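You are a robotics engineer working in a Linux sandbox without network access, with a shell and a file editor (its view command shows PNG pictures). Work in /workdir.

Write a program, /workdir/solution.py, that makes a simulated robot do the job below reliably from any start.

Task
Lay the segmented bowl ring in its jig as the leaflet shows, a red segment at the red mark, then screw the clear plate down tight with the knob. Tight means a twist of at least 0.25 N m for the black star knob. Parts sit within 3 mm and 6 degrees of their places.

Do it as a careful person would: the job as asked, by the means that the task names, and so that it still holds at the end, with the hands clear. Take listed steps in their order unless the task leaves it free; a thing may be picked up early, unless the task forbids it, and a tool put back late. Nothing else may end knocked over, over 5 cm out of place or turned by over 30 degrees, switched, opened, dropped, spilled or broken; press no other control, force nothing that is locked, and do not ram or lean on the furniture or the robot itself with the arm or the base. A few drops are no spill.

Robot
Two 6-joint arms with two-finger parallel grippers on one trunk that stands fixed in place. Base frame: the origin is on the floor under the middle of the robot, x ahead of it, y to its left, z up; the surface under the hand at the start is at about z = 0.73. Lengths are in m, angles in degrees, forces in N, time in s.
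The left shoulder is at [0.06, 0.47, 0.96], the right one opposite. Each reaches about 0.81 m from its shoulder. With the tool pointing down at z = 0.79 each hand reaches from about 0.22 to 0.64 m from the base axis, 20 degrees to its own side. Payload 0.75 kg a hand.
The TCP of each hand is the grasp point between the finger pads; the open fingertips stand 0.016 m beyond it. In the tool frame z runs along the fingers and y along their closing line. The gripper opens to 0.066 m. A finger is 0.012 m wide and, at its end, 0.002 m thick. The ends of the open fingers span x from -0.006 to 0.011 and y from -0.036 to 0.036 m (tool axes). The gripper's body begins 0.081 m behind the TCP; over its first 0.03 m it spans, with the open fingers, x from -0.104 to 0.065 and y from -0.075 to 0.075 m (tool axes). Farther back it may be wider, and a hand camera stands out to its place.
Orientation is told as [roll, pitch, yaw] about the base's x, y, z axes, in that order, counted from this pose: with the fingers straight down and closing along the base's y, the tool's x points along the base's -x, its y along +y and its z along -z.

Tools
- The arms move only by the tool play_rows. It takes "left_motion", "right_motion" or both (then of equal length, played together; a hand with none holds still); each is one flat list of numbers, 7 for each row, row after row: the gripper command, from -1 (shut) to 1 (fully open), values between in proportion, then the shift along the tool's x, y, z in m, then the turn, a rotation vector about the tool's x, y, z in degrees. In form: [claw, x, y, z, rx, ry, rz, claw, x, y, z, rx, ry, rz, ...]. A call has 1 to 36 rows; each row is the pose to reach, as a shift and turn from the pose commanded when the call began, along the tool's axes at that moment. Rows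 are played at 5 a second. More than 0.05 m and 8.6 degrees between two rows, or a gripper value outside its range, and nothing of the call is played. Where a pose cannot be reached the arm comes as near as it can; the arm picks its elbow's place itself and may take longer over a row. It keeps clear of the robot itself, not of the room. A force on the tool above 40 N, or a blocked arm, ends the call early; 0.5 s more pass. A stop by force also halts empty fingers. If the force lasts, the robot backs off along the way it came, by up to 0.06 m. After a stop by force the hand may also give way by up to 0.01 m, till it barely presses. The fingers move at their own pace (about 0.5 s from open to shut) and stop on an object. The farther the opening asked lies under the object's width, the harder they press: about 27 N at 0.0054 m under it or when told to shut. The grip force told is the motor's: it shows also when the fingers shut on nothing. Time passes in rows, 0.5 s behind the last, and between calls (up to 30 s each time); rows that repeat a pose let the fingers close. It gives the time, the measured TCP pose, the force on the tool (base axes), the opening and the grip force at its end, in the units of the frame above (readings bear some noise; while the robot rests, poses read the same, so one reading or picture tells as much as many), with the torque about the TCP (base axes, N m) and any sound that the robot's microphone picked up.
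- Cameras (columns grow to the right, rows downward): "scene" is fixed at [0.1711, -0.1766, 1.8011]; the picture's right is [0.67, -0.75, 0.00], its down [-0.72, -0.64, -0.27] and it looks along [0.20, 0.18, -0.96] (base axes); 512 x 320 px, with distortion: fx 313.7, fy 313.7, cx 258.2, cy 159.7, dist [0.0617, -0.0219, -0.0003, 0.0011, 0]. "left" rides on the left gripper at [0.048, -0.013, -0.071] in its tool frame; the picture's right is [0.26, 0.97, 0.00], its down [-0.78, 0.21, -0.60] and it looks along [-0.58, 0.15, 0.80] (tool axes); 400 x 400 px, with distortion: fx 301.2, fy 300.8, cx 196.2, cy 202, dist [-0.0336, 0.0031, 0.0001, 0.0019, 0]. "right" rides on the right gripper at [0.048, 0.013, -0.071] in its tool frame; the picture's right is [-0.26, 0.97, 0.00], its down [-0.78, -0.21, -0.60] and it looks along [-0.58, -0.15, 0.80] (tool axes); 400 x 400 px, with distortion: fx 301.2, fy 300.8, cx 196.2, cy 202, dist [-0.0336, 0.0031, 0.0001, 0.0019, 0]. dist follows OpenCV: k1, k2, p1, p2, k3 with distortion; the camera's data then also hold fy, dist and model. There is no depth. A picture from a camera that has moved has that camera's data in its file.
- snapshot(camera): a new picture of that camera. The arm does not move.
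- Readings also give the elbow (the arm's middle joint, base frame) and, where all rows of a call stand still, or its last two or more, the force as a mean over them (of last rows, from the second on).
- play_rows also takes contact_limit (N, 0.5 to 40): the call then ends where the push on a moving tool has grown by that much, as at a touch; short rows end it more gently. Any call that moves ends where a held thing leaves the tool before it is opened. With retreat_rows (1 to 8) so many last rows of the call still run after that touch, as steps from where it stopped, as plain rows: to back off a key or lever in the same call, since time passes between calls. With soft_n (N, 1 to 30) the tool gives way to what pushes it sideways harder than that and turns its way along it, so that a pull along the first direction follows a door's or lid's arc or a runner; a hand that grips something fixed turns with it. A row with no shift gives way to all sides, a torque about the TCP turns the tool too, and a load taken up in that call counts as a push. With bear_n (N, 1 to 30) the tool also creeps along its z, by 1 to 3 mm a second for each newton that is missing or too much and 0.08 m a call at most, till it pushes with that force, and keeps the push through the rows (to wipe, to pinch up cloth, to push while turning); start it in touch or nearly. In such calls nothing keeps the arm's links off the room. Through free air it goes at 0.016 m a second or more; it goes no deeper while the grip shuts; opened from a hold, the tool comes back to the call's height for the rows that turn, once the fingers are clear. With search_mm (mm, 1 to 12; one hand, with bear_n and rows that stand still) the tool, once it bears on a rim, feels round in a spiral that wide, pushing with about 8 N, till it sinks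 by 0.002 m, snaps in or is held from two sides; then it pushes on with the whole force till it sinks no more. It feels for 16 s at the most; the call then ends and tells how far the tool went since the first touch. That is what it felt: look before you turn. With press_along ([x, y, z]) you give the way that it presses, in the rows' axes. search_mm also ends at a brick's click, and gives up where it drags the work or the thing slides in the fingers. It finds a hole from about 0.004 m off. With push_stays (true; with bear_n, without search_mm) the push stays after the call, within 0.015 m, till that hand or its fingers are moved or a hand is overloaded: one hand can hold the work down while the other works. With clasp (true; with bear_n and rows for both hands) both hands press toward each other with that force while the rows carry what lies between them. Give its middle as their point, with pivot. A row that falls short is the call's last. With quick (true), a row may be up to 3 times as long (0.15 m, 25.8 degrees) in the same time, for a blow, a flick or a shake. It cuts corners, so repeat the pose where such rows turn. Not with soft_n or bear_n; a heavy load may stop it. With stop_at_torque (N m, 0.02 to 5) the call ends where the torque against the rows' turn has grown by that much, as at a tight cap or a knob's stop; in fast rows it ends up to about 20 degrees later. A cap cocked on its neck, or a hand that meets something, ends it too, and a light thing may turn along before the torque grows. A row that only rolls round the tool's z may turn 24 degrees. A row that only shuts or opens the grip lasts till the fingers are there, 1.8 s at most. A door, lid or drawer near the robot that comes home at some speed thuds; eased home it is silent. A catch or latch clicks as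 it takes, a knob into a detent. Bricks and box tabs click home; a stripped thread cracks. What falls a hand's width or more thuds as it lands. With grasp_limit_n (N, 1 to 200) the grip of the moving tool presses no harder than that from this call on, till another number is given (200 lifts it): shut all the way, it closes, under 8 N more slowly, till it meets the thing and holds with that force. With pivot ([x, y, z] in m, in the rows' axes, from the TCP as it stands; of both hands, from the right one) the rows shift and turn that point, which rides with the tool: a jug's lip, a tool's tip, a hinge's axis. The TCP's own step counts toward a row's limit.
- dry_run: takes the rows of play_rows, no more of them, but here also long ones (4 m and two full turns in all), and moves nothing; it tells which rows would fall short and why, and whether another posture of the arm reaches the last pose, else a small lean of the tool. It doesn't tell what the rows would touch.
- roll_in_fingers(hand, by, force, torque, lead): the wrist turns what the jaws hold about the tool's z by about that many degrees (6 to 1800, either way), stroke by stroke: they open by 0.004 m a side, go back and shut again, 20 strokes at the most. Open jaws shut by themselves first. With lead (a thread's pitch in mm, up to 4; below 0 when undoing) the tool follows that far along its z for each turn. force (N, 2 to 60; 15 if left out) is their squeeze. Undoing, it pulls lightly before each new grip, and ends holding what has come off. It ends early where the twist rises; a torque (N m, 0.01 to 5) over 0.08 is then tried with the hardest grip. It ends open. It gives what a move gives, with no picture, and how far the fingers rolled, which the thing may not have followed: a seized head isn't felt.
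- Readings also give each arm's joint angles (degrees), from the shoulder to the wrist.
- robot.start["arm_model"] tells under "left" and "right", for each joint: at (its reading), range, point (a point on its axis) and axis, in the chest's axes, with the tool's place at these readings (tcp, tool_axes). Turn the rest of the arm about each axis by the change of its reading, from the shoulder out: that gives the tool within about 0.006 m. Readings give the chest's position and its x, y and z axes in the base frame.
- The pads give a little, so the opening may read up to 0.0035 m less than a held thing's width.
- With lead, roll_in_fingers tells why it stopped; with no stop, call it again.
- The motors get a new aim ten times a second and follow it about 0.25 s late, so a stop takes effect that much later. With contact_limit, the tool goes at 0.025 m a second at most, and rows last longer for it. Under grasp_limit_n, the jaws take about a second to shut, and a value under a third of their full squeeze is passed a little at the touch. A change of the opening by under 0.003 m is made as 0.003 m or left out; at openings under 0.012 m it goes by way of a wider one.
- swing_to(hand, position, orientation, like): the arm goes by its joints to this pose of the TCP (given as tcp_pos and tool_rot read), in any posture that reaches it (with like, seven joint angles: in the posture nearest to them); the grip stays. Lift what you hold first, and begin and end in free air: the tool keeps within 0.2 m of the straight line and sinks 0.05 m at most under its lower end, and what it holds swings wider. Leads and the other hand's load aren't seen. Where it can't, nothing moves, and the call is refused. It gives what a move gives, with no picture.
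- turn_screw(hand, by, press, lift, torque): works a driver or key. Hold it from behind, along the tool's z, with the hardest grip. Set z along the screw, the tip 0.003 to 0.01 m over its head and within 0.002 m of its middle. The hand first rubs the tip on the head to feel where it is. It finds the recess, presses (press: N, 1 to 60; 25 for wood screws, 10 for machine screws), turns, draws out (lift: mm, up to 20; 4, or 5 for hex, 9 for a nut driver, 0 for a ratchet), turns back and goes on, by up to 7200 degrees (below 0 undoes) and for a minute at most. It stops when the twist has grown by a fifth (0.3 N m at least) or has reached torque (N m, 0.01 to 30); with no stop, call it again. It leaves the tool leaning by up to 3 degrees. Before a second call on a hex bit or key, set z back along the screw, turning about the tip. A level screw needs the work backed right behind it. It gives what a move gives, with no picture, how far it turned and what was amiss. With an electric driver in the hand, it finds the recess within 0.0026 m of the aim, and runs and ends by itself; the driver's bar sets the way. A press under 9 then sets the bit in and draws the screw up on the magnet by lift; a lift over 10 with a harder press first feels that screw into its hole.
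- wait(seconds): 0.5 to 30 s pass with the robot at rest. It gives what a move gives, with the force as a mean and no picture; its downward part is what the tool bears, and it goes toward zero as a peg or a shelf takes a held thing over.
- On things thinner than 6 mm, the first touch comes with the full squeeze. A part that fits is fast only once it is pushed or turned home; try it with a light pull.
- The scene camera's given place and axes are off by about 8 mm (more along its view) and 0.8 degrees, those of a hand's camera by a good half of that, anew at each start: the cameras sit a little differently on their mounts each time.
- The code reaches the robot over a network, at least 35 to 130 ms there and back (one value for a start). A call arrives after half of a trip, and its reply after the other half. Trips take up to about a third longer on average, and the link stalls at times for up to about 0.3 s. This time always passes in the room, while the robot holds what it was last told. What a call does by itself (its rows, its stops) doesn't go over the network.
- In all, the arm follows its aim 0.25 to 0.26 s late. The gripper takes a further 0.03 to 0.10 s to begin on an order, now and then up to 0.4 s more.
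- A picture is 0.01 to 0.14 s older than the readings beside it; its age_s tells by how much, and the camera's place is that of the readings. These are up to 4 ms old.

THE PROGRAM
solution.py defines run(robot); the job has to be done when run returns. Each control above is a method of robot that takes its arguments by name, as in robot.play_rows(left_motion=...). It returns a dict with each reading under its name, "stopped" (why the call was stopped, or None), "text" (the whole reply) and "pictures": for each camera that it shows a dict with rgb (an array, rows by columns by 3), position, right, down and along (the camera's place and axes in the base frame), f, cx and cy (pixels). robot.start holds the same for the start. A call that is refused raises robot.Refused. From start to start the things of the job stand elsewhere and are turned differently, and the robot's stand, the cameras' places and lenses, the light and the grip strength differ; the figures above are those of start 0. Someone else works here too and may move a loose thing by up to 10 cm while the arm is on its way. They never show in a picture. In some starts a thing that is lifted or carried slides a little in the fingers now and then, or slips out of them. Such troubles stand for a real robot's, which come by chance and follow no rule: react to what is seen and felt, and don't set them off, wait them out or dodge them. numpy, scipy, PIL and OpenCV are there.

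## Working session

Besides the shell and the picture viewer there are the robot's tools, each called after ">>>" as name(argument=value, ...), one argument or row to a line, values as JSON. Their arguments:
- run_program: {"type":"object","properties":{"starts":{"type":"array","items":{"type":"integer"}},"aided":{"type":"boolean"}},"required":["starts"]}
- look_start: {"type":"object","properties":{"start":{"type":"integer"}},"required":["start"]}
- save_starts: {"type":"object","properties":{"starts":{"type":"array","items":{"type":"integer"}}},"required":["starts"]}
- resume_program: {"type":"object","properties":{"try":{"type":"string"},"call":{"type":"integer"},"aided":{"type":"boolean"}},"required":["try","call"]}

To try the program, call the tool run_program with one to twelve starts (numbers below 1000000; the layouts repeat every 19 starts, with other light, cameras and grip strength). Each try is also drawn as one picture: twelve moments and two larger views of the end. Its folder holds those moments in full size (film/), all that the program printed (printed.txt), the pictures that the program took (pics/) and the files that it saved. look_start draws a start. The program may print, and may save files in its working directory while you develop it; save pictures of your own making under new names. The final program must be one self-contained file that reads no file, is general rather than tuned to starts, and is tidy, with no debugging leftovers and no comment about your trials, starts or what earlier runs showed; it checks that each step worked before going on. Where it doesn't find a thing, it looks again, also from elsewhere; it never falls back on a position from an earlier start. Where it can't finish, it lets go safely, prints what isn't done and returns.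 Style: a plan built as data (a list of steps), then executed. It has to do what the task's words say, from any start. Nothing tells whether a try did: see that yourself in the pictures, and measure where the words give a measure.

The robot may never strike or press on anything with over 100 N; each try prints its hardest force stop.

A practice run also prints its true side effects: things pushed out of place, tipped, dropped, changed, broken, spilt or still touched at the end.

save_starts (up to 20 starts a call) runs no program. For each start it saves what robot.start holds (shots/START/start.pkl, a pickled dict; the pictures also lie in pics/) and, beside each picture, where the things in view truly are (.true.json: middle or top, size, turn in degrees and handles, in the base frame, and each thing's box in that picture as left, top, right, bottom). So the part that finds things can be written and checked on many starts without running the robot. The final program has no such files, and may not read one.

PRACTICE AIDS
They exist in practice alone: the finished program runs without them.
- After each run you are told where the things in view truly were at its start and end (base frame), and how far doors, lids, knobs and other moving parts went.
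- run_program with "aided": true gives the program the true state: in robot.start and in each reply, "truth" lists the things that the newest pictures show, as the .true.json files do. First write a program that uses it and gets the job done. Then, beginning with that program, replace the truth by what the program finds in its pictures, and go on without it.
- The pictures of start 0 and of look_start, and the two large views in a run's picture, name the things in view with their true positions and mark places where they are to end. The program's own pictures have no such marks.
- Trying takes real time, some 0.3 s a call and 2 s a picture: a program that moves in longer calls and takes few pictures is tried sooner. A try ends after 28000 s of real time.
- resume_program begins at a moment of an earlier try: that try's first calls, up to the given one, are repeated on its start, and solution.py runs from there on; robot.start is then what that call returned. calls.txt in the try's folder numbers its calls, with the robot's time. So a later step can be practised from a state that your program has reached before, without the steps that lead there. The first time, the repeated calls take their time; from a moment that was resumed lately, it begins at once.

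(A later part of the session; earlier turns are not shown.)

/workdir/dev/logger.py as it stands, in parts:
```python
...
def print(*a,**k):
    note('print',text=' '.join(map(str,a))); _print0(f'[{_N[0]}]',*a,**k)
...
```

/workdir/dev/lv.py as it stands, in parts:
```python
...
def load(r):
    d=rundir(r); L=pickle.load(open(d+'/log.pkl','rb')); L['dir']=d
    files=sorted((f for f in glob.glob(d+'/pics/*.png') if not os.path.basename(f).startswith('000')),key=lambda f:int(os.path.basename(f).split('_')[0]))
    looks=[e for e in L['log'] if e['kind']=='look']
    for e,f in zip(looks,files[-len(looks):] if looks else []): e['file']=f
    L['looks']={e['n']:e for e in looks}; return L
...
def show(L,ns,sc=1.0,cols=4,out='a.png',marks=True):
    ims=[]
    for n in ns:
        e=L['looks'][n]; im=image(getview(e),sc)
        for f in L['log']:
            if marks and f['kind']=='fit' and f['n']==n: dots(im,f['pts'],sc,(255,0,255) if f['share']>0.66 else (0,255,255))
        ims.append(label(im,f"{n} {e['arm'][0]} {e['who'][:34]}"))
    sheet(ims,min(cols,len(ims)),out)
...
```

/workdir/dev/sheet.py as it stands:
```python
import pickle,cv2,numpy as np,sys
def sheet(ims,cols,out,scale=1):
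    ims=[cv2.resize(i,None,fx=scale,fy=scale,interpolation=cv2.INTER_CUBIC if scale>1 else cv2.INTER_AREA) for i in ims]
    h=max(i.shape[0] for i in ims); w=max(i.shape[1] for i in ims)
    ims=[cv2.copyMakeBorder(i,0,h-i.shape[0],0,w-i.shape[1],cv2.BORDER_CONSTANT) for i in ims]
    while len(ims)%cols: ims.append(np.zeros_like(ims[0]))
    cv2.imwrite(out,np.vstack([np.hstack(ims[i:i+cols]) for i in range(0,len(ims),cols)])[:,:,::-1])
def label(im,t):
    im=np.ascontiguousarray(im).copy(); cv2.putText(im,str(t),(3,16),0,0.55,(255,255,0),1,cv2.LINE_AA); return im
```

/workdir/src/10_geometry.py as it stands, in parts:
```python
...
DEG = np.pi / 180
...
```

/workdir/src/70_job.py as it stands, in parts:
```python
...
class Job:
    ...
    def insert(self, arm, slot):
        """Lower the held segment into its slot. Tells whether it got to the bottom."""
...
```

>>> run_program(
  starts=[38,39,40,41,42,43,44,45,46,47,48,49],
)

```text
start 38: the program ran to its end; ended at 1223 s after 573 calls; force stops 0; side effects: none; picture: runs/026_start38/film.png
truly, at the start (base frame, m): red segment middle [0.413, 0.228, 0.741], turned -36.0 degrees; pale segment middle [0.433, -0.177, 0.741], turned 179.0 degrees; dark segment middle [0.324, 0.092, 0.741], turned 24.0 degrees; pale segment middle [0.441, -0.25, 0.741], turned -165.0 degrees; red segment middle [0.431, -0.435, 0.741], turned -10.0 degrees; pale segment middle [0.364, 0.332, 0.741], turned -176.0 degrees; dark segment middle [0.312, -0.184, 0.741], turned -118.0 degrees; pale segment middle [0.326, 0.237, 0.741], turned -116.0 degrees; red segment middle [0.394, -0.32, 0.741], turned -87.0 degrees; pale segment middle [0.484, 0.345, 0.741], turned 110.0 degrees; dark segment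 middle [0.512, -0.364, 0.741], turned 144.0 degrees; pale segment middle [0.336, 0.017, 0.741], turned 8.0 degrees; clear press plate middle [0.532, 0.201, 0.742], turned -93.0 degrees; black star knob middle [0.55, -0.235, 0.742], turned -43.0 degrees; ring leaflet middle [0.734, -0.05, 0.863], turned -90.0 degrees
truly, at the end (base frame, m): red segment middle [0.495, 0.004, 0.756], turned 150.0 degrees; pale segment middle [0.411, -0.081, 0.756], turned -60.0 degrees; dark segment middle [0.433, 0.004, 0.756], turned -150.0 degrees; pale segment middle [0.519, -0.08, 0.756], turned 61.0 degrees; red segment middle [0.497, -0.104, 0.756], turned 30.0 degrees; pale segment middle [0.464, -0.112, 0.756], turned 0.0 degrees; dark segment middle [0.527, -0.049, 0.756], turned 90.0 degrees; pale segment middle [0.518, -0.019, 0.756], turned 120.0 degrees; red segment middle [0.403, -0.049, 0.756], turned -90.0 degrees; pale segment middle [0.411, -0.018, 0.756], turned -120.0 degrees; dark segment middle [0.433, -0.103, 0.756], turned -30.0 degrees; pale segment middle [0.464, 0.012, 0.756], turned -180.0 degrees; clear press plate middle [0.465, -0.05, 0.779], turned 165.0 degrees; black star knob middle [0.465, -0.051, 0.803], turned -17.0 degrees; dark wooden button middle [0.365, 0.53, 0.749], turned -90.0 degrees; brass cap nut middle [0.365, 0.575, 0.758], turned -90.0 degrees
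[570] twist 0.47 at 41 [-1.47  2.53 52.58] 61.0 0.0363
calls 573 t 1222.8 cpu 34

start 39: the program ran to its end; ended at 1075 s after 522 calls; force stops 0; side effects: none; picture: runs/026_start39/film.png
truly, at the start (base frame, m): red segment middle [0.38, 0.241, 0.741], turned -134.0 degrees; pale segment middle [0.404, -0.244, 0.741], turned 80.0 degrees; dark segment middle [0.285, -0.012, 0.741], turned 150.0 degrees; pale segment middle [0.328, -0.231, 0.741], turned 175.0 degrees; red segment middle [0.406, -0.348, 0.741], turned 41.0 degrees; pale segment middle [0.291, 0.358, 0.741], turned 16.0 degrees; dark segment middle [0.252, -0.256, 0.741], turned -157.0 degrees; pale segment middle [0.25, 0.157, 0.741], turned -5.0 degrees; red segment middle [0.256, -0.413, 0.741], turned 157.0 degrees; pale segment middle [0.313, 0.238, 0.741], turned -138.0 degrees; dark segment middle [0.303, -0.331, 0.741], turned -88.0 degrees; pale segment middle [0.297, 0.092, 0.741], turned -165.0 degrees; clear press plate middle [0.549, 0.249, 0.742], turned 108.0 degrees; black star knob middle [0.468, -0.263, 0.742], turned 63.0 degrees; ring leaflet middle [0.634, -0.082, 0.863], turned -90.0 degrees; dark wooden button middle [0.315, 0.53, 0.749], turned -90.0 degrees
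truly, at the end (base frame, m): red segment middle [0.447, 0.003, 0.756], turned 150.0 degrees; pale segment middle [0.469, -0.082, 0.756], turned 61.0 degrees; dark segment middle [0.477, -0.05, 0.756], turned 90.0 degrees; pale segment middle [0.415, -0.112, 0.756], turned 0.0 degrees; red segment middle [0.353, -0.05, 0.756], turned -90.0 degrees; pale segment middle [0.416, 0.012, 0.756], turned -180.0 degrees; dark segment middle [0.383, 0.004, 0.756], turned -150.0 degrees; pale segment middle [0.469, -0.02, 0.756], turned 120.0 degrees; red segment middle [0.445, -0.104, 0.756], turned 30.0 degrees; pale segment middle [0.361, -0.019, 0.756], turned -120.0 degrees; dark segment middle [0.384, -0.104, 0.756], turned -30.0 degrees; pale segment middle [0.362, -0.081, 0.756], turned -60.0 degrees; clear press plate middle [0.415, -0.05, 0.779], turned 167.0 degrees; black star knob middle [0.415, -0.051, 0.803], turned 36.0 degrees; dark wooden button middle [0.315, 0.53, 0.749], turned -90.0 degrees; brass cap nut middle [0.315, 0.575, 0.758], turned -90.0 degrees
[519] twist 0.46 at 22 [ 0.24 -0.63 66.  ] 61.0 0.0379
calls 522 t 1075.1 cpu 24

start 40: the program ran to its end; ended at 1263 s after 618 calls; force stops 0; side effects: none; picture: runs/026_start40/film.png
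truly, at the start (base frame, m): red segment middle [0.362, 0.146, 0.741], turned -96.0 degrees; pale segment middle [0.291, -0.206, 0.741], turned -124.0 degrees; pale segment middle [0.421, -0.233, 0.741], turned -116.0 degrees; red segment middle [0.385, -0.423, 0.741], turned 135.0 degrees; pale segment middle [0.403, 0.301, 0.741], turned -2.0 degrees; dark segment middle [0.349, -0.251, 0.741], turned -68.0 degrees; pale segment middle [0.288, 0.2, 0.741], turned 171.0 degrees; red segment middle [0.291, -0.441, 0.741], turned -50.0 degrees; pale segment middle [0.288, 0.116, 0.741], turned -80.0 degrees; dark segment middle [0.502, -0.405, 0.741], turned -122.0 degrees; pale segment middle [0.336, 0.043, 0.741], turned -116.0 degrees; clear press plate middle [0.543, 0.186, 0.742], turned -111.0 degrees; black star knob middle [0.456, -0.308, 0.742], turned 135.0 degrees; ring leaflet middle [0.668, -0.176, 0.863], turned -90.0 degrees; hardwood dowel middle [0.7, -0.253, 1.272], turned -90.0 degrees; hardwood dowel middle [0.705, -0.177, 1.274], turned -90.0 degrees
truly, at the end (base frame, m): pale segment middle [0.519, -0.13, 0.756], turned 61.0 degrees; dark segment middle [0.436, -0.155, 0.756], turned -28.0 degrees; pale segment middle [0.519, -0.069, 0.756], turned 120.0 degrees; red segment middle [0.497, -0.153, 0.756], turned 31.0 degrees; pale segment middle [0.411, -0.13, 0.756], turned -60.0 degrees; dark segment middle [0.527, -0.099, 0.756], turned 90.0 degrees; pale segment middle [0.412, -0.068, 0.756], turned -120.0 degrees; red segment middle [0.403, -0.099, 0.756], turned -90.0 degrees; pale segment middle [0.467, -0.162, 0.756], turned 1.0 degrees; dark segment middle [0.435, -0.046, 0.756], turned -150.0 degrees; pale segment middle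 [0.466, -0.038, 0.756], turned 180.0 degrees; clear press plate middle [0.464, -0.1, 0.779], turned 81.0 degrees; black star knob middle [0.466, -0.1, 0.803], turned 99.0 degrees; dark wooden button middle [0.365, 0.48, 0.749], turned -90.0 degrees; brass cap nut middle [0.365, 0.525, 0.758], turned -90.0 degrees; brass ferrule middle [0.365, 0.572, 0.757], turned -90.0 degrees
[337] Trying again: the pale segment does not go into its slot
[348] Trying again: the pale part lies otherwise than it seemed
[615] twist 0.47 at 37 [-0.37  0.46 58.84] 61.0 0.0384
calls 618 t 1263.3 cpu 35

start 41: the program ran to its end; ended at 1294 s after 615 calls; force stops 0; side effects: none; picture: runs/026_start41/film.png
truly, at the start (base frame, m): red segment middle [0.451, 0.214, 0.741], turned 14.0 degrees; pale segment middle [0.367, -0.035, 0.741], turned -81.0 degrees; dark segment middle [0.435, 0.151, 0.741], turned -108.0 degrees; pale segment middle [0.343, -0.211, 0.741], turned 35.0 degrees; red segment middle [0.424, -0.293, 0.741], turned -10.0 degrees; pale segment middle [0.472, 0.395, 0.741], turned -52.0 degrees; dark segment middle [0.338, -0.151, 0.741], turned 24.0 degrees; pale segment middle [0.44, 0.314, 0.741], turned 109.0 degrees; red segment middle [0.319, -0.338, 0.741], turned 137.0 degrees; pale segment middle [0.625, 0.354, 0.741], turned -110.0 degrees; dark segment middle [0.517, -0.242, 0.741], turned 138.0 degrees; pale segment middle [0.344, 0.054, 0.741], turned 66.0 degrees; clear press plate middle [0.567, 0.237, 0.742], turned -90.0 degrees; black star knob middle [0.416, -0.209, 0.742], turned 105.0 degrees; ring leaflet middle [0.741, -0.103, 0.863], turned -100.0 degrees; dark wooden button middle [0.415, 0.58, 0.749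], turned -90.0 degrees
truly, at the end (base frame, m): red segment middle [0.547, 0.053, 0.756], turned 150.0 degrees; pale segment middle [0.568, -0.031, 0.756], turned 60.0 degrees; dark segment middle [0.577, -0.001, 0.756], turned 90.0 degrees; pale segment middle [0.515, -0.062, 0.756], turned 0.0 degrees; red segment middle [0.453, 0.0, 0.756], turned -90.0 degrees; pale segment middle [0.516, 0.062, 0.756], turned 180.0 degrees; dark segment middle [0.484, -0.053, 0.756], turned -30.0 degrees; pale segment middle [0.461, 0.032, 0.756], turned -120.0 degrees; red segment middle [0.546, -0.054, 0.756], turned 30.0 degrees; pale segment middle [0.461, -0.031, 0.756], turned -60.0 degrees; dark segment middle [0.484, 0.054, 0.756], turned -150.0 degrees; pale segment middle [0.569, 0.03, 0.756], turned 120.0 degrees; clear press plate middle [0.515, -0.001, 0.779], turned -23.0 degrees; black star knob middle [0.514, 0.0, 0.803], turned -86.0 degrees; dark wooden button middle [0.415, 0.58, 0.749], turned -90.0 degrees; brass cap nut middle [0.415, 0.625, 0.758], turned -90.0 degrees
[612] twist 0.45 at 54 [-0.13  1.16 64.46] 61.0 0.037
calls 615 t 1294.4 cpu 28

start 42: the program ran to its end; ended at 1183 s after 558 calls; force stops 0; side effects: none; picture: runs/026_start42/film.png
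truly, at the start (base frame, m): red segment middle [0.412, 0.199, 0.741], turned 46.0 degrees; pale segment middle [0.412, -0.2, 0.741], turned 26.0 degrees; dark segment middle [0.352, 0.093, 0.741], turned -112.0 degrees; pale segment middle [0.372, -0.278, 0.741], turned 167.0 degrees; red segment middle [0.408, -0.403, 0.741], turned -119.0 degrees; pale segment middle [0.335, 0.248, 0.741], turned -155.0 degrees; dark segment middle [0.305, -0.166, 0.741], turned -27.0 degrees; pale segment middle [0.303, 0.173, 0.741], turned 139.0 degrees; red segment middle [0.339, -0.415, 0.741], turned -81.0 degrees; pale segment middle [0.404, 0.314, 0.741], turned 34.0 degrees; dark segment middle [0.435, -0.283, 0.741], turned 79.0 degrees; pale segment middle [0.425, 0.103, 0.741], turned 78.0 degrees; clear press plate middle [0.543, 0.198, 0.742], turned -90.0 degrees; black star knob middle [0.558, -0.276, 0.742], turned 175.0 degrees; ring leaflet middle [0.734, -0.05, 0.863], turned -90.0 degrees; hardwood dowel middle [0.7, -0.203, 1.272], turned -90.0 degrees
truly, at the end (base frame, m): red segment middle [0.496, 0.004, 0.756], turned 150.0 degrees; pale segment middle [0.464, -0.112, 0.756], turned 0.0 degrees; dark segment middle [0.434, 0.004, 0.756], turned -150.0 degrees; pale segment middle [0.519, -0.081, 0.756], turned 60.0 degrees; red segment middle [0.496, -0.104, 0.756], turned 30.0 degrees; pale segment middle [0.411, -0.079, 0.756], turned -60.0 degrees; dark segment middle [0.433, -0.103, 0.756], turned -30.0 degrees; pale segment middle [0.411, -0.018, 0.756], turned -120.0 degrees; red segment middle [0.403, -0.049, 0.756], turned -90.0 degrees; pale segment middle [0.465, 0.012, 0.756], turned 180.0 degrees; dark segment middle [0.527, -0.05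, 0.756], turned 90.0 degrees; pale segment middle [0.518, -0.019, 0.756], turned 120.0 degrees; clear press plate middle [0.464, -0.05, 0.779], turned -39.0 degrees; black star knob middle [0.465, -0.049, 0.803], turned -147.0 degrees; dark wooden button middle [0.365, 0.53, 0.749], turned -90.0 degrees; brass cap nut middle [0.365, 0.575, 0.758], turned -90.0 degrees
[555] twist 0.47 at 22 [-4.2   5.21 54.99] 61.0 0.037
calls 558 t 1183.0 cpu 28

start 43: the program ran to its end; ended at 1166 s after 556 calls; force stops 0; side effects: none; picture: runs/026_start43/film.png
truly, at the start (base frame, m): red segment middle [0.415, 0.152, 0.741], turned -111.0 degrees; pale segment middle [0.245, -0.08, 0.741], turned 64.0 degrees; dark segment middle [0.339, 0.081, 0.741], turned 64.0 degrees; pale segment middle [0.29, -0.22, 0.741], turned -108.0 degrees; red segment middle [0.457, -0.272, 0.741], turned -166.0 degrees; pale segment middle [0.262, 0.277, 0.741], turned -65.0 degrees; dark segment middle [0.301, -0.322, 0.741], turned -48.0 degrees; pale segment middle [0.253, 0.209, 0.741], turned -108.0 degrees; red segment middle [0.3, -0.449, 0.741], turned -137.0 degrees; pale segment middle [0.492, 0.196, 0.741], turned -15.0 degrees; dark segment middle [0.387, -0.243, 0.741], turned 77.0 degrees; pale segment middle [0.292, 0.003, 0.741], turned -84.0 degrees; clear press plate middle [0.634, 0.223, 0.742], turned -26.0 degrees; black star knob middle [0.455, -0.208, 0.742], turned 5.0 degrees; ring leaflet middle [0.645, -0.115, 0.863], turned -87.0 degrees; hardwood dowel middle [0.65, -0.203, 1.272], turned -90.0 degrees
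truly, at the end (base frame, m): red segment middle [0.447, 0.003, 0.756], turned 150.0 degrees; pale segment middle [0.469, -0.019, 0.756], turned 120.0 degrees; dark segment middle [0.385, 0.004, 0.756], turned -150.0 degrees; pale segment middle [0.469, -0.081, 0.756], turned 60.0 degrees; red segment middle [0.447, -0.103, 0.756], turned 30.0 degrees; pale segment middle [0.415, -0.112, 0.756], turned 0.0 degrees; dark segment middle [0.477, -0.05, 0.756], turned 90.0 degrees; pale segment middle [0.361, -0.019, 0.756], turned -120.0 degrees; red segment middle [0.353, -0.05, 0.756], turned -90.0 degrees; pale segment middle [0.416, 0.012, 0.756], turned 180.0 degrees; dark segment middle [0.384, -0.104, 0.756], turned -30.0 degrees; pale segment middle [0.361, -0.08, 0.756], turned -60.0 degrees; clear press plate middle [0.415, -0.05, 0.779], turned -117.0 degrees; black star knob middle [0.415, -0.051, 0.803], turned -5.0 degrees; dark wooden button middle [0.315, 0.53, 0.749], turned -90.0 degrees; brass cap nut middle [0.315, 0.575, 0.758], turned -90.0 degrees
[553] twist 0.48 at 25 [ 0.71  0.7  62.41] 61.0 0.0374
calls 556 t 1166.2 cpu 26

start 44: the program ran to its end; ended at 1330 s after 618 calls; force stops 0; side effects: none; picture: runs/026_start44/film.png
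truly, at the start (base frame, m): red segment middle [0.462, 0.092, 0.741], turned -91.0 degrees; pale segment middle [0.467, -0.222, 0.741], turned 71.0 degrees; dark segment middle [0.335, -0.12, 0.741], turned -143.0 degrees; pale segment middle [0.384, -0.315, 0.741], turned -143.0 degrees; red segment middle [0.572, -0.477, 0.741], turned -153.0 degrees; pale segment middle [0.412, 0.168, 0.741], turned 23.0 degrees; dark segment middle [0.337, -0.241, 0.741], turned -10.0 degrees; pale segment middle [0.338, 0.136, 0.741], turned 45.0 degrees; red segment middle [0.415, -0.441, 0.741], turned -97.0 degrees; pale segment middle [0.449, 0.255, 0.741], turned -102.0 degrees; dark segment middle [0.359, -0.405, 0.741], turned -153.0 degrees; pale segment middle [0.406, 0.061, 0.741], turned -42.0 degrees; clear press plate middle [0.599, 0.173, 0.742], turned -143.0 degrees; black star knob middle [0.537, -0.271, 0.742], turned 91.0 degrees
truly, at the end (base frame, m): red segment middle [0.546, -0.046, 0.756], turned 150.0 degrees; pale segment middle [0.569, -0.131, 0.756], turned 60.0 degrees; dark segment middle [0.484, -0.154, 0.756], turned -30.0 degrees; pale segment middle [0.569, -0.069, 0.756], turned 120.0 degrees; red segment middle [0.546, -0.153, 0.756], turned 30.0 degrees; pale segment middle [0.462, -0.068, 0.756], turned -120.0 degrees; dark segment middle [0.485, -0.046, 0.756], turned -151.0 degrees; pale segment middle [0.516, -0.162, 0.756], turned 0.0 degrees; red segment middle [0.453, -0.098, 0.756], turned -90.0 degrees; pale segment middle [0.461, -0.129, 0.756], turned -60.0 degrees; dark segment middle [0.577, -0.1, 0.756], turned 90.0 degrees; pale segment middle [0.515, -0.038, 0.756], turned 180.0 degrees; clear press plate middle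 [0.515, -0.099, 0.779], turned 168.0 degrees; black star knob middle [0.516, -0.1, 0.803], turned 106.0 degrees; dark wooden button middle [0.415, 0.48, 0.749], turned -90.0 degrees; brass cap nut middle [0.415, 0.525, 0.758], turned -90.0 degrees
[615] twist 0.50 at 50 [-0.51  4.01 58.4 ] 61.0 0.0376
calls 618 t 1329.7 cpu 36

start 45: the program ran to its end; ended at 1366 s after 651 calls; force stops 1, the hardest at 179 N; side effects: none; picture: runs/026_start45/film.png
truly, at the start (base frame, m): red segment middle [0.456, 0.231, 0.741], turned -114.0 degrees; pale segment middle [0.494, -0.175, 0.741], turned -144.0 degrees; dark segment middle [0.35, 0.041, 0.741], turned -53.0 degrees; pale segment middle [0.347, -0.246, 0.741], turned 65.0 degrees; red segment middle [0.425, -0.381, 0.741], turned -27.0 degrees; pale segment middle [0.339, 0.284, 0.741], turned -57.0 degrees; dark segment middle [0.347, -0.049, 0.741], turned -142.0 degrees; pale segment middle [0.514, 0.129, 0.741], turned 21.0 degrees; red segment middle [0.358, -0.357, 0.741], turned 105.0 degrees; pale segment middle [0.454, 0.367, 0.741], turned -104.0 degrees; dark segment middle [0.604, -0.225, 0.741], turned 120.0 degrees; pale segment middle [0.405, 0.159, 0.741], turned -140.0 degrees; clear press plate middle [0.601, 0.293, 0.742], turned -93.0 degrees; black star knob middle [0.584, -0.126, 0.742], turned -95.0 degrees; dark wooden button middle [0.415, 0.58, 0.749], turned -90.0 degrees; pale cross head middle [0.565, 0.595, 0.753], turned -12.0 degrees
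truly, at the end (base frame, m): red segment middle [0.453, 0.0, 0.756], turned -90.0 degrees; pale segment middle [0.515, -0.062, 0.756], turned 0.0 degrees; dark segment middle [0.484, -0.054, 0.756], turned -30.0 degrees; pale segment middle [0.568, -0.031, 0.756], turned 60.0 degrees; red segment middle [0.546, -0.054, 0.756], turned 30.0 degrees; pale segment middle [0.568, 0.032, 0.756], turned 120.0 degrees; dark segment middle [0.577, 0.0, 0.756], turned 90.0 degrees; pale segment middle [0.461, -0.031, 0.756], turned -60.0 degrees; red segment middle [0.545, 0.054, 0.756], turned 150.0 degrees; pale segment middle [0.462, 0.031, 0.756], turned -120.0 degrees; dark segment middle [0.484, 0.054, 0.756], turned -150.0 degrees; pale segment middle [0.515, 0.062, 0.756], turned -180.0 degrees; clear press plate middle [0.515, -0.001, 0.779], turned -22.0 degrees; black star knob middle [0.515, 0.001, 0.803], turned -168.0 degrees; dark wooden button middle [0.415, 0.58, 0.749], turned -90.0 degrees; brass cap nut middle [0.415, 0.625, 0.758], turned -90.0 degrees
[350] Trying again: the left arm stopped: stopped in row 2 (left hand): the force on the tool passed its limit at 179 N (the readings are from after the stop); the commanded pose is now the measured one
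[648] twist 0.45 at 61 [ 0.39  0.15 57.46] 61.0 0.0377
calls 651 t 1365.6 cpu 32

start 46: the program ran to its end; ended at 1196 s after 560 calls; force stops 4, the hardest at 49 N; side effects: none; picture: runs/026_start46/film.png
truly, at the start (base frame, m): red segment middle [0.43, 0.334, 0.741], turned -146.0 degrees; pale segment middle [0.333, -0.1, 0.741], turned 45.0 degrees; dark segment middle [0.276, 0.102, 0.741], turned -88.0 degrees; pale segment middle [0.32, -0.17, 0.741], turned 11.0 degrees; red segment middle [0.459, -0.178, 0.741], turned 8.0 degrees; pale segment middle [0.3, 0.463, 0.741], turned -53.0 degrees; dark segment middle [0.289, -0.025, 0.741], turned 123.0 degrees; pale segment middle [0.328, 0.353, 0.741], turned 85.0 degrees; red segment middle [0.301, -0.253, 0.741], turned 145.0 degrees; pale segment middle [0.342, 0.292, 0.741], turned 75.0 degrees; dark segment middle [0.451, -0.104, 0.741], turned 161.0 degrees; pale segment middle [0.392, 0.18, 0.741], turned -40.0 degrees; clear press plate middle [0.568, 0.318, 0.742], turned -98.0 degrees; black star knob middle [0.517, -0.137, 0.742], turned -86.0 degrees; long pale square blank middle [0.65, 0.53, 1.288], turned -88.0 degrees; timber offcut middle [0.7, 0.29, 1.28], turned -94.0 degrees
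truly, at the end (base frame, m): red segment middle [0.403, 0.051, 0.756], turned -90.0 degrees; pale segment middle [0.464, -0.012, 0.756], turned 0.0 degrees; dark segment middle [0.527, 0.05, 0.756], turned 90.0 degrees; pale segment middle [0.519, 0.019, 0.756], turned 60.0 degrees; red segment middle [0.496, 0.104, 0.756], turned 150.0 degrees; pale segment middle [0.412, 0.081, 0.756], turned -120.0 degrees; dark segment middle [0.434, -0.003, 0.756], turned -30.0 degrees; pale segment middle [0.519, 0.081, 0.756], turned 120.0 degrees; red segment middle [0.496, -0.003, 0.756], turned 30.0 degrees; pale segment middle [0.465, 0.112, 0.756], turned 180.0 degrees; dark segment middle [0.434, 0.104, 0.756], turned -150.0 degrees; pale segment middle [0.411, 0.02, 0.756], turned -60.0 degrees; clear press plate middle [0.464, 0.051, 0.779], turned 127.0 degrees; black star knob middle [0.466, 0.05, 0.803], turned 74.0 degrees; fittings block middle [0.365, 0.7, 0.74], turned -90.0 degrees; pale cross head middle [0.515, 0.645, 0.753], turned -12.0 degrees
[82] Trying again: the red part was not where it had been
[536] twist 0.47 at 172 [ 1.4   0.27 64.92] 61.0 0.0374
[537] Trying again: the left arm stopped: left hand out of reach, approached as far as the arm can
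[551] twist 0.50 at 29 [-0.93 -0.17 43.4 ] 61.0 0.0367
[555] Trying again: the left arm stopped: stopped in row 5 (left hand): the force on the tool passed its limit at 42 N (the readings are from after the stop); the commanded pose is now the measured one
[556] Trying again: the left arm stopped: stopped in row 5 (left hand): the force on the tool passed its limit at 40 N (the readings are from after the stop); the commanded pose is now the measured one
[557] Trying again: the left arm stopped: stopped in row 6 (left hand): the force on the tool passed its limit at 40 N (the readings are from after the stop); the commanded pose is now the measured one
calls 560 t 1196.3 cpu 29

start 47: the program ran to its end; ended at 1172 s after 577 calls; force stops 0; side effects: none; picture: runs/026_start47/film.png
truly, at the start (base frame, m): red segment middle [0.365, 0.115, 0.741], turned 153.0 degrees; pale segment middle [0.312, -0.185, 0.741], turned -22.0 degrees; dark segment middle [0.311, -0.061, 0.741], turned 13.0 degrees; pale segment middle [0.374, -0.321, 0.741], turned -108.0 degrees; red segment middle [0.377, -0.508, 0.741], turned -53.0 degrees; pale segment middle [0.276, 0.124, 0.741], turned 17.0 degrees; dark segment middle [0.295, -0.33, 0.741], turned 97.0 degrees; pale segment middle [0.377, -0.005, 0.741], turned -1.0 degrees; red segment middle [0.478, -0.461, 0.741], turned 88.0 degrees; pale segment middle [0.374, 0.285, 0.741], turned 121.0 degrees; dark segment middle [0.424, -0.276, 0.741], turned -81.0 degrees; pale segment middle [0.355, 0.049, 0.741], turned -83.0 degrees; clear press plate middle [0.537, 0.1, 0.742], turned -90.0 degrees; black star knob middle [0.569, -0.346, 0.742], turned -99.0 degrees; dark wooden button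 middle [0.365, 0.43, 0.749], turned -90.0 degrees; pale cross head middle [0.515, 0.445, 0.753], turned -12.0 degrees
truly, at the end (base frame, m): red segment middle [0.403, -0.149, 0.756], turned -90.0 degrees; dark segment middle [0.527, -0.149, 0.756], turned 90.0 degrees; pale segment middle [0.519, -0.18, 0.756], turned 60.0 degrees; red segment middle [0.496, -0.204, 0.756], turned 30.0 degrees; clear press plate middle [0.465, -0.15, 0.779], turned 94.0 degrees; black star knob middle [0.464, -0.15, 0.803], turned -85.0 degrees
[184] Trying again: the pale part was not where it had been
[574] twist 0.50 at 19 [ 1.42  0.07 65.97] 61.0 0.0371
calls 577 t 1172.1 cpu 31

start 48: the program ran to its end; ended at 1132 s after 552 calls; force stops 0; side effects: none; picture: runs/026_start48/film.png
truly, at the start (base frame, m): red segment middle [0.343, 0.082, 0.741], turned 5.0 degrees; pale segment middle [0.358, -0.303, 0.741], turned -135.0 degrees; dark segment middle [0.221, 0.086, 0.741], turned 135.0 degrees; pale segment middle [0.358, -0.23, 0.741], turned 16.0 degrees; red segment middle [0.411, -0.43, 0.741], turned -179.0 degrees; pale segment middle [0.333, 0.242, 0.741], turned -84.0 degrees; dark segment middle [0.252, -0.202, 0.741], turned -148.0 degrees; pale segment middle [0.241, 0.161, 0.741], turned -64.0 degrees; red segment middle [0.252, -0.455, 0.741], turned 65.0 degrees; pale segment middle [0.333, 0.181, 0.741], turned -74.0 degrees; dark segment middle [0.343, -0.367, 0.741], turned 47.0 degrees; pale segment middle [0.281, 0.019, 0.741], turned 179.0 degrees; clear press plate middle [0.468, 0.083, 0.742], turned -85.0 degrees; black star knob middle [0.489, -0.349, 0.742], turned -139.0 degrees; dark wooden button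 middle [0.315, 0.48, 0.749], turned -90.0 degrees; pale cross head middle [0.465, 0.495, 0.753], turned -12.0 degrees
truly, at the end (base frame, m): red segment middle [0.446, -0.047, 0.756], turned 150.0 degrees; pale segment middle [0.469, -0.069, 0.756], turned 120.0 degrees; dark segment middle [0.384, -0.046, 0.756], turned -150.0 degrees; pale segment middle [0.416, -0.162, 0.756], turned 0.0 degrees; red segment middle [0.353, -0.1, 0.756], turned -90.0 degrees; pale segment middle [0.362, -0.069, 0.756], turned -120.0 degrees; dark segment middle [0.384, -0.154, 0.756], turned -30.0 degrees; pale segment middle [0.361, -0.131, 0.756], turned -60.0 degrees; red segment middle [0.447, -0.154, 0.756], turned 30.0 degrees; pale segment middle [0.415, -0.038, 0.756], turned 180.0 degrees; dark segment middle [0.477, -0.1, 0.756], turned 90.0 degrees; pale segment middle [0.468, -0.131, 0.756], turned 60.0 degrees; clear press plate middle [0.415, -0.099, 0.779], turned 108.0 degrees; black star knob middle [0.414, -0.1, 0.803], turned -137.0 degrees; dark wooden button middle [0.315, 0.48, 0.749], turned -90.0 degrees; brass cap nut middle [0.315, 0.525, 0.758], turned -90.0 degrees
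[549] twist 0.49 at 10 [-0.05  1.31 62.77] 61.0 0.0374
calls 552 t 1131.6 cpu 31

start 49: the program ran to its end; ended at 1422 s after 654 calls; force stops 0; side effects: none; picture: runs/026_start49/film.png
truly, at the start (base frame, m): red segment middle [0.409, 0.172, 0.741], turned 132.0 degrees; pale segment middle [0.355, -0.105, 0.741], turned 151.0 degrees; dark segment middle [0.361, 0.037, 0.741], turned 100.0 degrees; pale segment middle [0.415, -0.316, 0.741], turned -2.0 degrees; red segment middle [0.41, -0.37, 0.741], turned 18.0 degrees; pale segment middle [0.474, 0.308, 0.741], turned -11.0 degrees; dark segment middle [0.45, -0.183, 0.741], turned -115.0 degrees; pale segment middle [0.414, 0.243, 0.741], turned 129.0 degrees; red segment middle [0.525, -0.395, 0.741], turned 9.0 degrees; pale segment middle [0.373, 0.303, 0.741], turned 93.0 degrees; dark segment middle [0.384, -0.249, 0.741], turned -8.0 degrees; pale segment middle [0.575, 0.148, 0.741], turned -18.0 degrees; clear press plate middle [0.621, 0.281, 0.742], turned 20.0 degrees; black star knob middle [0.574, -0.179, 0.742], turned -33.0 degrees
truly, at the end (base frame, m): red segment middle [0.546, 0.004, 0.756], turned 150.0 degrees; pale segment middle [0.568, -0.019, 0.756], turned 120.0 degrees; dark segment middle [0.485, 0.004, 0.756], turned -151.0 degrees; pale segment middle [0.569, -0.081, 0.756], turned 60.0 degrees; red segment middle [0.453, -0.049, 0.756], turned -90.0 degrees; pale segment middle [0.461, -0.08, 0.756], turned -59.0 degrees; dark segment middle [0.483, -0.103, 0.756], turned -30.0 degrees; pale segment middle [0.514, -0.112, 0.756], turned 0.0 degrees; red segment middle [0.545, -0.104, 0.756], turned 30.0 degrees; pale segment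 middle [0.516, 0.012, 0.756], turned 179.0 degrees; dark segment middle [0.577, -0.049, 0.756], turned 90.0 degrees; pale segment middle [0.462, -0.018, 0.756], turned -121.0 degrees; clear press plate middle [0.516, -0.049, 0.779], turned 59.0 degrees; black star knob middle [0.515, -0.051, 0.803], turned -12.0 degrees; dark wooden button middle [0.415, 0.53, 0.749], turned -90.0 degrees; brass cap nut middle [0.415, 0.575, 0.758], turned -90.0 degrees
[306] Trying again: the pale part was not where it had been
[651] twist 0.45 at 96 [ 0.2  -0.17 61.82] 61.0 0.0384
calls 654 t 1422.0 cpu 44
```

```bash
cd /workdir && python3 dev/lv.py 026_start45 338 356 | cut -c1-170; python3 - <<'E'
import sys; sys.path.insert(0,'/workdir/dev'); sys.argv=['x']
from lv import *
L=load('026_start45')
for e in L['log']:
    if e['kind']=='call' and 346<=e['n']<=352 and e['name']=='play_rows':
        r=e['r']; m=np.reshape(e['args'].get('left_motion',e['args'].get('right_motion')),(-1,7))
        print(e['n'],r['t'],r['left_joint angles'],r['left_contact_force'],r['left_tcp_pos'],len(m),r['stopped']); 
        if e['n']==350: np.set_printoptions(precision=4); print(m); print({k:v for k,v in r.items() if 'right' not in k})
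E
```

```text
338 l glide<insert<lay<attempt               at [-51.3 -33.3  36.3] miss [-0.2 -0.1  0.   1.   0.6  2.9] 
339 l glide<insert<lay<attempt               at [-52.3 -33.1  27.1] miss [-0.1 -0.1 -0.   0.   0.8  2.7] 
339 PRINT slot 1 left tilt 0 left [0.   0.85 1.66]
341 l rise<let_go<lay<attempt                at [-52.  -34.5  65.2] miss [ 0.   0.1 -0.  -0.4 -0.7 -0.2] 
343 l LOOK lay<attempt<run<run open 54.9
343   fit jig_edges sight_jig<lay<attempt<run 102 1.00 d [ 0.1 -0.1 -0.   0.1  0.2 -0.1]
343   fit jig_edges sight_jig<lay<attempt<run 102 1.00 d [ 0.  -0.  -0.   0.1  0.2 -0.1]
343   fit segment_edges lay<attempt<run<run 26 1.00 d [ 0.  -0.  -0.2 -0.3 -0.2  0.3]
343 PRINT    seated 26 1.0 [ 0.02 -0.01 -0.24 -0.   -0.4   0.29]
344 l travel<pick<fetch<lay_plate            at [ 85.9 293.5  54.2] miss [ 0.1  0.2  0.2 -0.8  0.4  0.5] 
345 l LOOK pick<fetch<lay_plate<attempt open 65.9
346 l glide<pick<fetch<lay_plate             at [ 86.4 293.8  42.1] miss [-0.1 -0.2  0.2 -0.6  0.4  2.9] 
347 l glide<pick<fetch<lay_plate             at [ 87.  294.6  28.3] miss [ 0.2 -0.2  0.1 -0.   1.2  0.1] 
348 l glide<pick<fetch<lay_plate             at [ 86.5 294.3  10.4] miss [ 0.  -0.2  0.  -0.6  0.9  1.2] 
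350 l rise<pick<fetch<lay_plate              at [ 80.9 295.9  13.7] miss [  0.6   3.3  -0.6  -6.5   1.7 -28.7] exc
350 PRINT Trying again: the left arm stopped: stopped in row 2 (left hand): the force on the tool passed its limit at 179 N (the readings are from after the stop); the co
352 l rise<recover<attempt<run               at [ 76.7 297.   46.2] miss [ 0.2  0.9  0.  -4.2  1.  -7.5] 
353 CALL swing_to None
354 l travel<put_down<recover<attempt        at [ 74.4 307.5  41.8] miss [ 0.1  0.5 -0.1 -2.7  1.  -6.6] 
355 l LOOK put_down<recover<attempt<run open 36.4
355   fit plate_edges check_hold<put_down<recov 74 0.80 d [ 0.1  0.1  0.   0.1  0.1 -0.2]
356 l glide<put_down<recover<attempt         at [ 77.7 307.4  19. ] miss [ 0.1  0.  -0.2  0.5  1.  -1.2] 
346 797.9 [11.3, 50.3, 0.0, 66.0, 20.9, 58.2, 86.0] [-6.4, 1.1, 1.9] [0.599, 0.301, 0.7841] 4 None
347 799.3 [11.2, 52.3, 0.0, 64.8, 20.7, 58.1, 86.0] [-8.1, 1.5, 0.9] [0.5997, 0.3017, 0.7703] 4 None
348 800.9 [11.2, 55.0, 0.0, 63.2, 20.8, 58.2, 85.9] [-8.9, 2.2, 3.7] [0.5994, 0.3014, 0.7522] 5 None
349 802.4 [11.2, 55.2, 0.0, 62.8, 20.8, 58.4, 85.9] [-9.5, 1.9, 4.1] [0.6004, 0.3014, 0.7522] 3 None
350 803.4 [11.1, 54.6, 0.0, 63.2, 20.5, 60.1, 86.0] [-3.9, 0.9, -1.4] [0.5944, 0.3031, 0.7553] 6 stopped in row 2 (left hand): the force on the tool passed its limit at 179 N (the readings are from after the stop); the commanded pose is now the measured one
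[[-1.      0.0072 -0.006  -0.0249  2.1016  0.2166  0.5754]
 [-1.      0.0082 -0.0047 -0.0285  2.1385  0.2212  0.5873]
 [-1.      0.0106 -0.0048 -0.036   2.5675  0.2754  0.7251]
 [-1.      0.013  -0.0048 -0.0436  3.0136  0.3317  0.8684]
 [-1.      0.0155 -0.0049 -0.0512  3.4765  0.3902  1.017 ]
 [-1.      0.0155 -0.0049 -0.0512  3.4765  0.3902  1.017 ]]
{'stopped': 'stopped in row 2 (left hand): the force on the tool passed its limit at 179 N (the readings are from after the stop); the commanded pose is now the measured one', 't': 803.4, 'left_tcp_pos': [0.5944, 0.3031, 0.7553], 'left_tool_rot': [-1.7, 17.9, 84.6], 'left_contact_force': [-3.9, 0.9, -1.4], 'left_wrist_torque': [0.0, -0.11, 0.06], 'left_grip_width': 0.0364, 'left_gripper_force': 31.2, 'left_joint angles': [11.1, 54.6, 0.0, 63.2, 20.5, 60.1, 86.0], 'left_elbow': [0.3338, 0.416, 1.0849], "left joints allow a turn about the tool's z of": [260.0, -90.0], 'chest position': [0.0001, -0.0002, 0.9599], 'chest axes': [[1.0, 0.0, 0.0], [0.0, 1.0, 0.0], [0.0, 0.0, 1.0]], 'stops so far': '1, the hardest at 179 N', 'stopped in row 2 (left hand)': 'the force on the tool passed its limit at 179 N (the readings are from after the stop); the commanded pose is now the measured one', 'pictures': {}}
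351 804.6 [11.1, 54.6, 0.0, 63.2, 20.5, 60.2, 86.0] [-4.0, 1.2, -1.9] [0.5944, 0.3031, 0.7553] 3 None
352 806.5 [11.1, 49.2, 0.0, 67.2, 20.4, 60.1, 86.0] [9.8, -2.2, -4.3] [0.5899, 0.3042, 0.788] 6 None
```

```bash
cd /workdir && python3 dev/lv.py 026_start46 522 560 | cut -c1-190
```

```text
522 l stroke<screw_down<attempt<run          at [-3.8  0.7 76.5] miss [ 0.1  0.1  0.1 -0.5  0.7  4.5] 
522 PRINT twist 0.00 at 60 [-0.54  0.69 65.5 ] 61.0 0.0374
523 l stroke<screw_down<attempt<run          at [-3.6  1.3 76.5] miss [ 0.1  0.1  0.6 -0.3  0.7  4.5] 
523 PRINT twist 0.01 at 70 [-0.31  0.8  65.51] 61.0 0.0374
524 l stroke<screw_down<attempt<run          at [-3.4  1.9 76.2] miss [ 0.1  0.1  0.2 -0.3  0.8  4.2] 
524 PRINT twist 0.00 at 80 [-0.29  0.85 65.22] 61.0 0.0374
525 l stroke<screw_down<attempt<run          at [-3.   2.6 76.2] miss [ 0.1  0.1 -0.1 -0.2  1.   4.2] 
525 PRINT twist -0.04 at 90 [-0.19  0.98 65.22] 61.0 0.0374
526 l stroke<screw_down<attempt<run          at [-2.5  3.2 76.2] miss [0.1 0.1 0.2 0.  1.1 4.2] 
526 PRINT twist -0.02 at 100 [-0.01  1.09 65.22] 61.0 0.0374
527 l stroke<screw_down<attempt<run          at [-1.9  3.6 76.2] miss [0.  0.1 0.1 0.2 1.  4.2] 
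527 PRINT twist -0.06 at 110 [ 0.19  1.05 65.22] 61.0 0.0374
528 l stroke<screw_down<attempt<run          at [-0.9  3.8 76.1] miss [ 0.  -0.   0.1  0.7  1.   4.1] 
528 PRINT twist -0.07 at 120 [ 0.72  0.96 65.12] 61.0 0.0374
529 l stroke<screw_down<attempt<run          at [-0.2  4.  76. ] miss [-0.  -0.2  0.2  0.9  0.9  4. ] 
529 PRINT twist -0.02 at 130 [ 0.97  0.88 65.03] 61.0 0.0374
530 l stroke<screw_down<attempt<run          at [ 0.5  4.1 76. ] miss [ 0.  -0.1  0.1  1.   0.9  4. ] 
530 PRINT twist -0.02 at 140 [ 1.04  0.86 65.02] 61.0 0.0374
531 l stroke<screw_down<attempt<run          at [ 1.2  3.9 75.9] miss [ 0.  -0.2  0.5  1.2  0.6  3.9] 
531 PRINT twist -0.03 at 150 [ 1.3   0.63 64.93] 61.0 0.0374
532 l stroke<screw_down<attempt<run          at [ 1.8  3.8 75.9] miss [-0.1 -0.2  1.1  1.3  0.5  3.9] 
532 PRINT twist 0.19 at 160 [ 1.36  0.51 64.91] 61.0 0.0374
533 l stroke<screw_down<attempt<run          at [ 1.9  3.7 75.9] miss [-0.1 -0.2  1.6  1.2  0.4  3.9] 
533 PRINT twist 0.22 at 163 [ 1.28  0.42 64.93] 61.0 0.0374
534 l stroke<screw_down<attempt<run          at [ 2.2  3.6 75.9] miss [-0.1 -0.2  2.   1.3  0.4  3.9] 
534 PRINT twist 0.32 at 166 [ 1.4   0.38 64.92] 61.0 0.0374
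535 l stroke<screw_down<attempt<run          at [ 2.3  3.5 75.8] miss [-0.1 -0.2  2.3  1.2  0.4  3.8] 
535 PRINT twist 0.38 at 169 [ 1.41  0.3  64.82] 61.0 0.0374
536 l stroke<screw_down<attempt<run          at [ 2.5  3.4 75.9] miss [-0.1 -0.2  2.5  1.2  0.4  3.9] 
536 PRINT twist 0.47 at 172 [ 1.4   0.27 64.92] 61.0 0.0374
537 PRINT Trying again: the left arm stopped: left hand out of reach, approached as far as the arm can
538 l rise<recover<attempt<run               at [-4.8 10.  67.7] miss [  1.9   1.6  -0.3  -7.3   6.5 -48.5] 
538 PRINT screw left 0.0 215.99999999999994
539 CALL swing_to stopped (left hand): the force on the tool passed its limit at 49 N (the readings are from after the stop); the commanded pose is now the measured one
541 l travel<screw_down<attempt<run          at [-13.7  -2.   50.1] miss [  1.6   2.3  -1.6 -12.1   0.9 -53.9] 
542 l LOOK screw_down<attempt<run<run open 56.4
542   fit jig_edges sight_jig<screw_down<atte 36 0.95 d [-0.  -0.  -0.  -0.1 -0.3  0.1]
543 l glide<screw_down<attempt<run           at [-5.   1.5 52.8] miss [  1.2   0.9  -0.2  -3.3   4.3 -37.2] 
544 l glide<screw_down<attempt<run           at [-2.3 -1.6 55.8] miss [  0.1  -0.   -0.2  -0.6   1.2 -20.2] 
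545 l glide<screw_down<attempt<run           at [-2.1 -2.  53.7] miss [ -0.2  -0.3  -0.1  -0.5   0.8 -18.3] 
547 l stroke<screw_down<attempt<run          at [-1.8 -1.2 54. ] miss [ -0.2  -0.2   1.4   0.3   1.3 -18. ] 
547 PRINT twist 0.32 at 10 [ 0.29  1.32 43.02] 61.0 0.0376
548 l stroke<screw_down<attempt<run          at [-1.9 -1.3 54.4] miss [ -0.2  -0.1   0.8   0.4   1.2 -17.6] 
548 PRINT twist 0.20 at 13 [ 0.36  1.16 43.43] 61.0 0.0374
549 l stroke<screw_down<attempt<run          at [-2.6 -1.5 54.7] miss [ -0.1  -0.    0.6  -0.2   0.8 -17.3] 
549 PRINT twist 0.15 at 16 [-0.2   0.81 43.72] 61.0 0.0372
550 l stroke<screw_down<attempt<run          at [-3.1 -1.9 54.5] miss [ -0.2  -0.    0.   -0.6   0.3 -17.5] 
550 PRINT twist 0.04 at 19 [-0.55  0.27 43.51] 61.0 0.0367
551 l stroke<screw_down<attempt<run          at [-3.7 -1.9 54.4] miss [ -0.3   0.    2.   -0.9  -0.2 -17.6] 
551 PRINT twist 0.50 at 29 [-0.93 -0.17 43.4 ] 61.0 0.0367
553 l rise<screw_down<attempt<run            at [-9.   4.4 45.7] miss [  1.4   1.3   0.1  -5.6   6.2 -41.7] 
554 l rise<recover<withdraw<attempt          at [-11.2   5.   49.5] miss [  0.1   0.3   0.   -2.1   0.6 -36.2] 
555 l travel<park<withdraw<attempt           at [-11.3   5.   54.6] miss [  -7.1   -2.2   31.3  177.6 -418.6 -187.9] exc
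555 PRINT Trying again: the left arm stopped: stopped in row 5 (left hand): the force on the tool passed its limit at 42 N (the readings are from after the stop); the commanded pose is now t
556 l rise<recover<attempt<run               at [-12.    4.4  56.4] miss [  1.6   1.5   0.6  -0.7  -0.7 -38.3] exc
556 PRINT Trying again: the left arm stopped: stopped in row 5 (left hand): the force on the tool passed its limit at 40 N (the readings are from after the stop); the commanded pose is now t
557 l rise<recover<attempt<run               at [-13.1   2.3  66. ] miss [  0.7   1.1   0.4  -1.   -2.1 -30.4] exc
557 PRINT Trying again: the left arm stopped: stopped in row 6 (left hand): the force on the tool passed its limit at 40 N (the readings are from after the stop); the commanded pose is now t
558 l rise<recover<attempt<run               at [-14.3   3.3 111.3] miss [ 0.   0.  -0.  -1.2  1.   5.4] 
559 CALL swing_to None
560 l travel<park<withdraw<attempt           at [-191.5  424.5  252.7] miss [-0.  -1.3  0.2 -2.6  0.9 10.1] 
```

```bash
cd /workdir && python3 - <<'E'
import sys; sys.path.insert(0,'/workdir/dev'); sys.argv=['x']
from lv import *
L=load('026_start46'); np.set_printoptions(precision=4)
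for e in L['log']:
    if e['kind']=='call' and 535<=e['n']<=541 and e['name']!='snapshot':
        r=e['r']; m=np.reshape(e['args'].get('left_motion',[0]*7),(-1,7))
        print(e['n'],r['t'],r['left_joint angles'],r['left_contact_force'],r['left_tcp_pos'],r['left_grip_width'],len(m),m[-1],r['stopped']); 
        if e['n'] in(537,538): print({k:v for k,v in r.items() if 'right' not in k and 'left_' not in k and 'chest' not in k}); print(m)
    if e['kind']=='follow' and 535<=e['n']<=541: print('   cmd',e['command']/DEG,'q',e['q']/DEG, e['lag'][:,1]/DEG)
L=load('026_start45'); show(L,[345,355],1.25,2)
E
ls runs/026_start45/film
```

```text
535 1149.7 [45.3, 57.9, 0.0, 40.8, 1.9, 81.1, -59.2] [3.2, -0.8, 10.1] [0.4652, 0.0507, 0.8236] 0.0374 2 [-1.     -0.0003  0.0001 -0.0003 -0.0359 -0.017   3.0217] None
   cmd [-45.5313  57.8463  40.6995  -2.0522  80.9964  61.4724] q [-45.3327  57.8516  40.8425  -1.9055  81.1355  59.0963] [2.5433 0.244 ]
536 1150.7 [45.3, 57.9, 0.0, 40.9, 1.9, 81.1, -61.9] [2.9, -1.2, 10.9] [0.4652, 0.0507, 0.8237] 0.0374 2 [-1.      0.0002  0.      0.0001  0.0226  0.0074  2.9797] None
   cmd [-45.5124  57.8463  40.7213  -2.0562  80.9988  64.4724] q [-45.3239  57.8109  40.9034  -1.9346  81.0878  61.8873] [2.5433 0.244 ]
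537 1152.1 [45.3, 57.9, 0.0, 40.8, 1.9, 81.1, -61.9] [-4.4, 5.0, -0.6] [0.4652, 0.0508, 0.8239] 0.0515 3 [0.5758 0.     0.     0.     0.     0.     0.    ] None
{'stopped': None, 't': 1152.1, 'left hand out of reach, approached as far as the arm can': 'row 1 (row 1: the arm is stretched; short by 0.0 m and 3.0 degrees)', "left joints allow a turn about the tool's z of": [110.0, -230.0], 'pictures': {}}
[[0.5758 0.     0.     0.     0.     0.     0.    ]
 [0.5758 0.     0.     0.     0.     0.     0.    ]
 [0.5758 0.     0.     0.     0.     0.     0.    ]]
538 1154.0 [45.4, 55.1, 0.0, 47.9, 1.7, 76.7, -62.1] [23.7, -23.1, -12.3] [0.458, 0.0572, 0.8154] 0.0541 6 [ 0.5758 -0.0008 -0.002  -0.0483 -2.6813 -1.4518  0.1049] None
{'stopped': None, 't': 1154.0, "left joints allow a turn about the tool's z of": [110.0, -230.0], 'pictures': {}}
[[ 0.5758 -0.0008  0.0005 -0.014  -0.8743 -0.4734  0.0342]
 [ 0.5758 -0.0004 -0.0007 -0.0186 -0.9699 -0.5251  0.0379]
 [ 0.5758 -0.0005 -0.0011 -0.0285 -1.5139 -0.8197  0.0592]
 [ 0.5758 -0.0007 -0.0016 -0.0384 -2.0847 -1.1287  0.0816]
 [ 0.5758 -0.0008 -0.002  -0.0483 -2.6813 -1.4518  0.1049]
 [ 0.5758 -0.0008 -0.002  -0.0483 -2.6813 -1.4518  0.1049]]
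   cmd [-45.2899  49.7589  43.6921  -1.993   81.3624  61.8667] q [-45.4542  55.0431  47.943   -1.7396  76.7833  62.0588] [2.5433 0.244 ]
539 1155.1 [45.3, 55.9, 0.0, 47.2, 1.8, 77.3, -62.4] [7.3, -7.0, -0.3] [0.4578, 0.0582, 0.8113] 0.0564 1 [0 0 0 0 0 0 0] stopped (left hand): the force on the tool passed its limit at 49 N (the readings are from after the stop); the commanded pose is now the measured one
540 1162.9 [45.7, 57.7, 0.0, 46.6, 2.1, 76.8, 83.4] [-0.6, -0.3, -2.2] [0.4547, 0.0556, 0.7965] 0.0557 36 [   0.697    -0.0035    0.0028    0.0055    0.2183   -0.6454 -146.1377] None
541 1165.6 [46.0, 57.7, 0.0, 46.3, 2.5, 76.8, 106.6] [4.7, -6.9, -5.1] [0.4523, 0.051, 0.7979] 0.0564 10 [  0.697    0.0003  -0.0001  -0.0006  -0.1709   0.0065 -23.4531] None
   cmd [ -45.4794   51.0715   42.0654   -2.0646   81.3309 -107.9139] q [ -46.031    57.6334   46.2999   -2.5159   76.8716 -106.6122] [3.1433 0.244 ]
00_0s.png
01_58s.png
02_113s.png
03_163s.png
04_246s.png
05_348s.png
06_434s.png
07_609s.png
08_842s.png
09_1041s.png
10_1220s.png
11_1366s.png
```

View /workdir/dev/a.png

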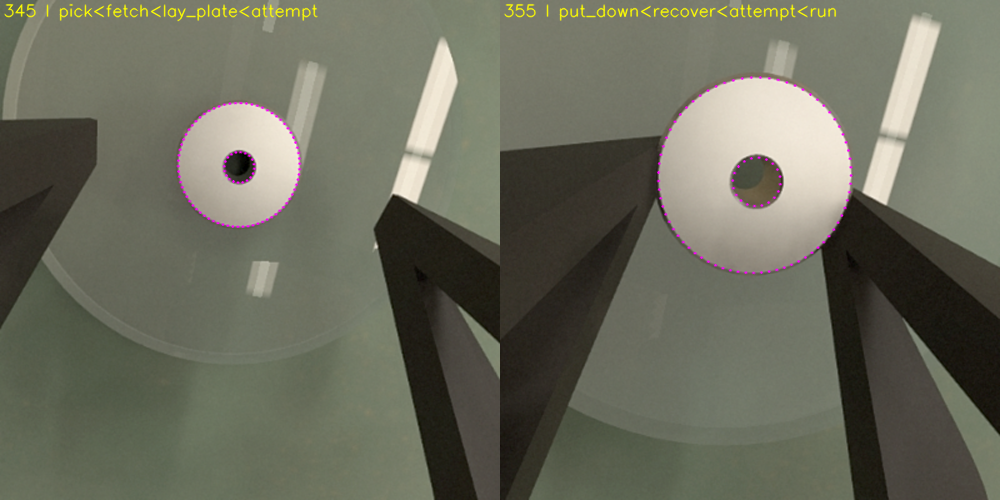

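```bash
cd /workdir && python3 - <<'E'
import sys; sys.path.insert(0,'/workdir/dev'); sys.argv=['x']
from lv import *
L=load('026_start45')
e=[e for e in L['log'] if e['kind']=='call' and e['n']==350][0]
open('/workdir/solution.py','w').write(f'''
def run(robot):
    r=robot.play_rows(left_motion={e['args']['left_motion']!r})
    print(r['text'][:900])
    robot.snapshot(camera='left'); robot.snapshot(camera='scene')
''')
E
sed -n 345,352p runs/026_start45/calls.txt | cut -c1-200
```

```text
345 796.3 s snapshot
346 797.9 s play_rows
347 799.3 s play_rows
348 800.9 s play_rows
349 802.4 s play_rows
350 803.4 s play_rows
351 804.6 s play_rows
352 806.5 s play_rows
```

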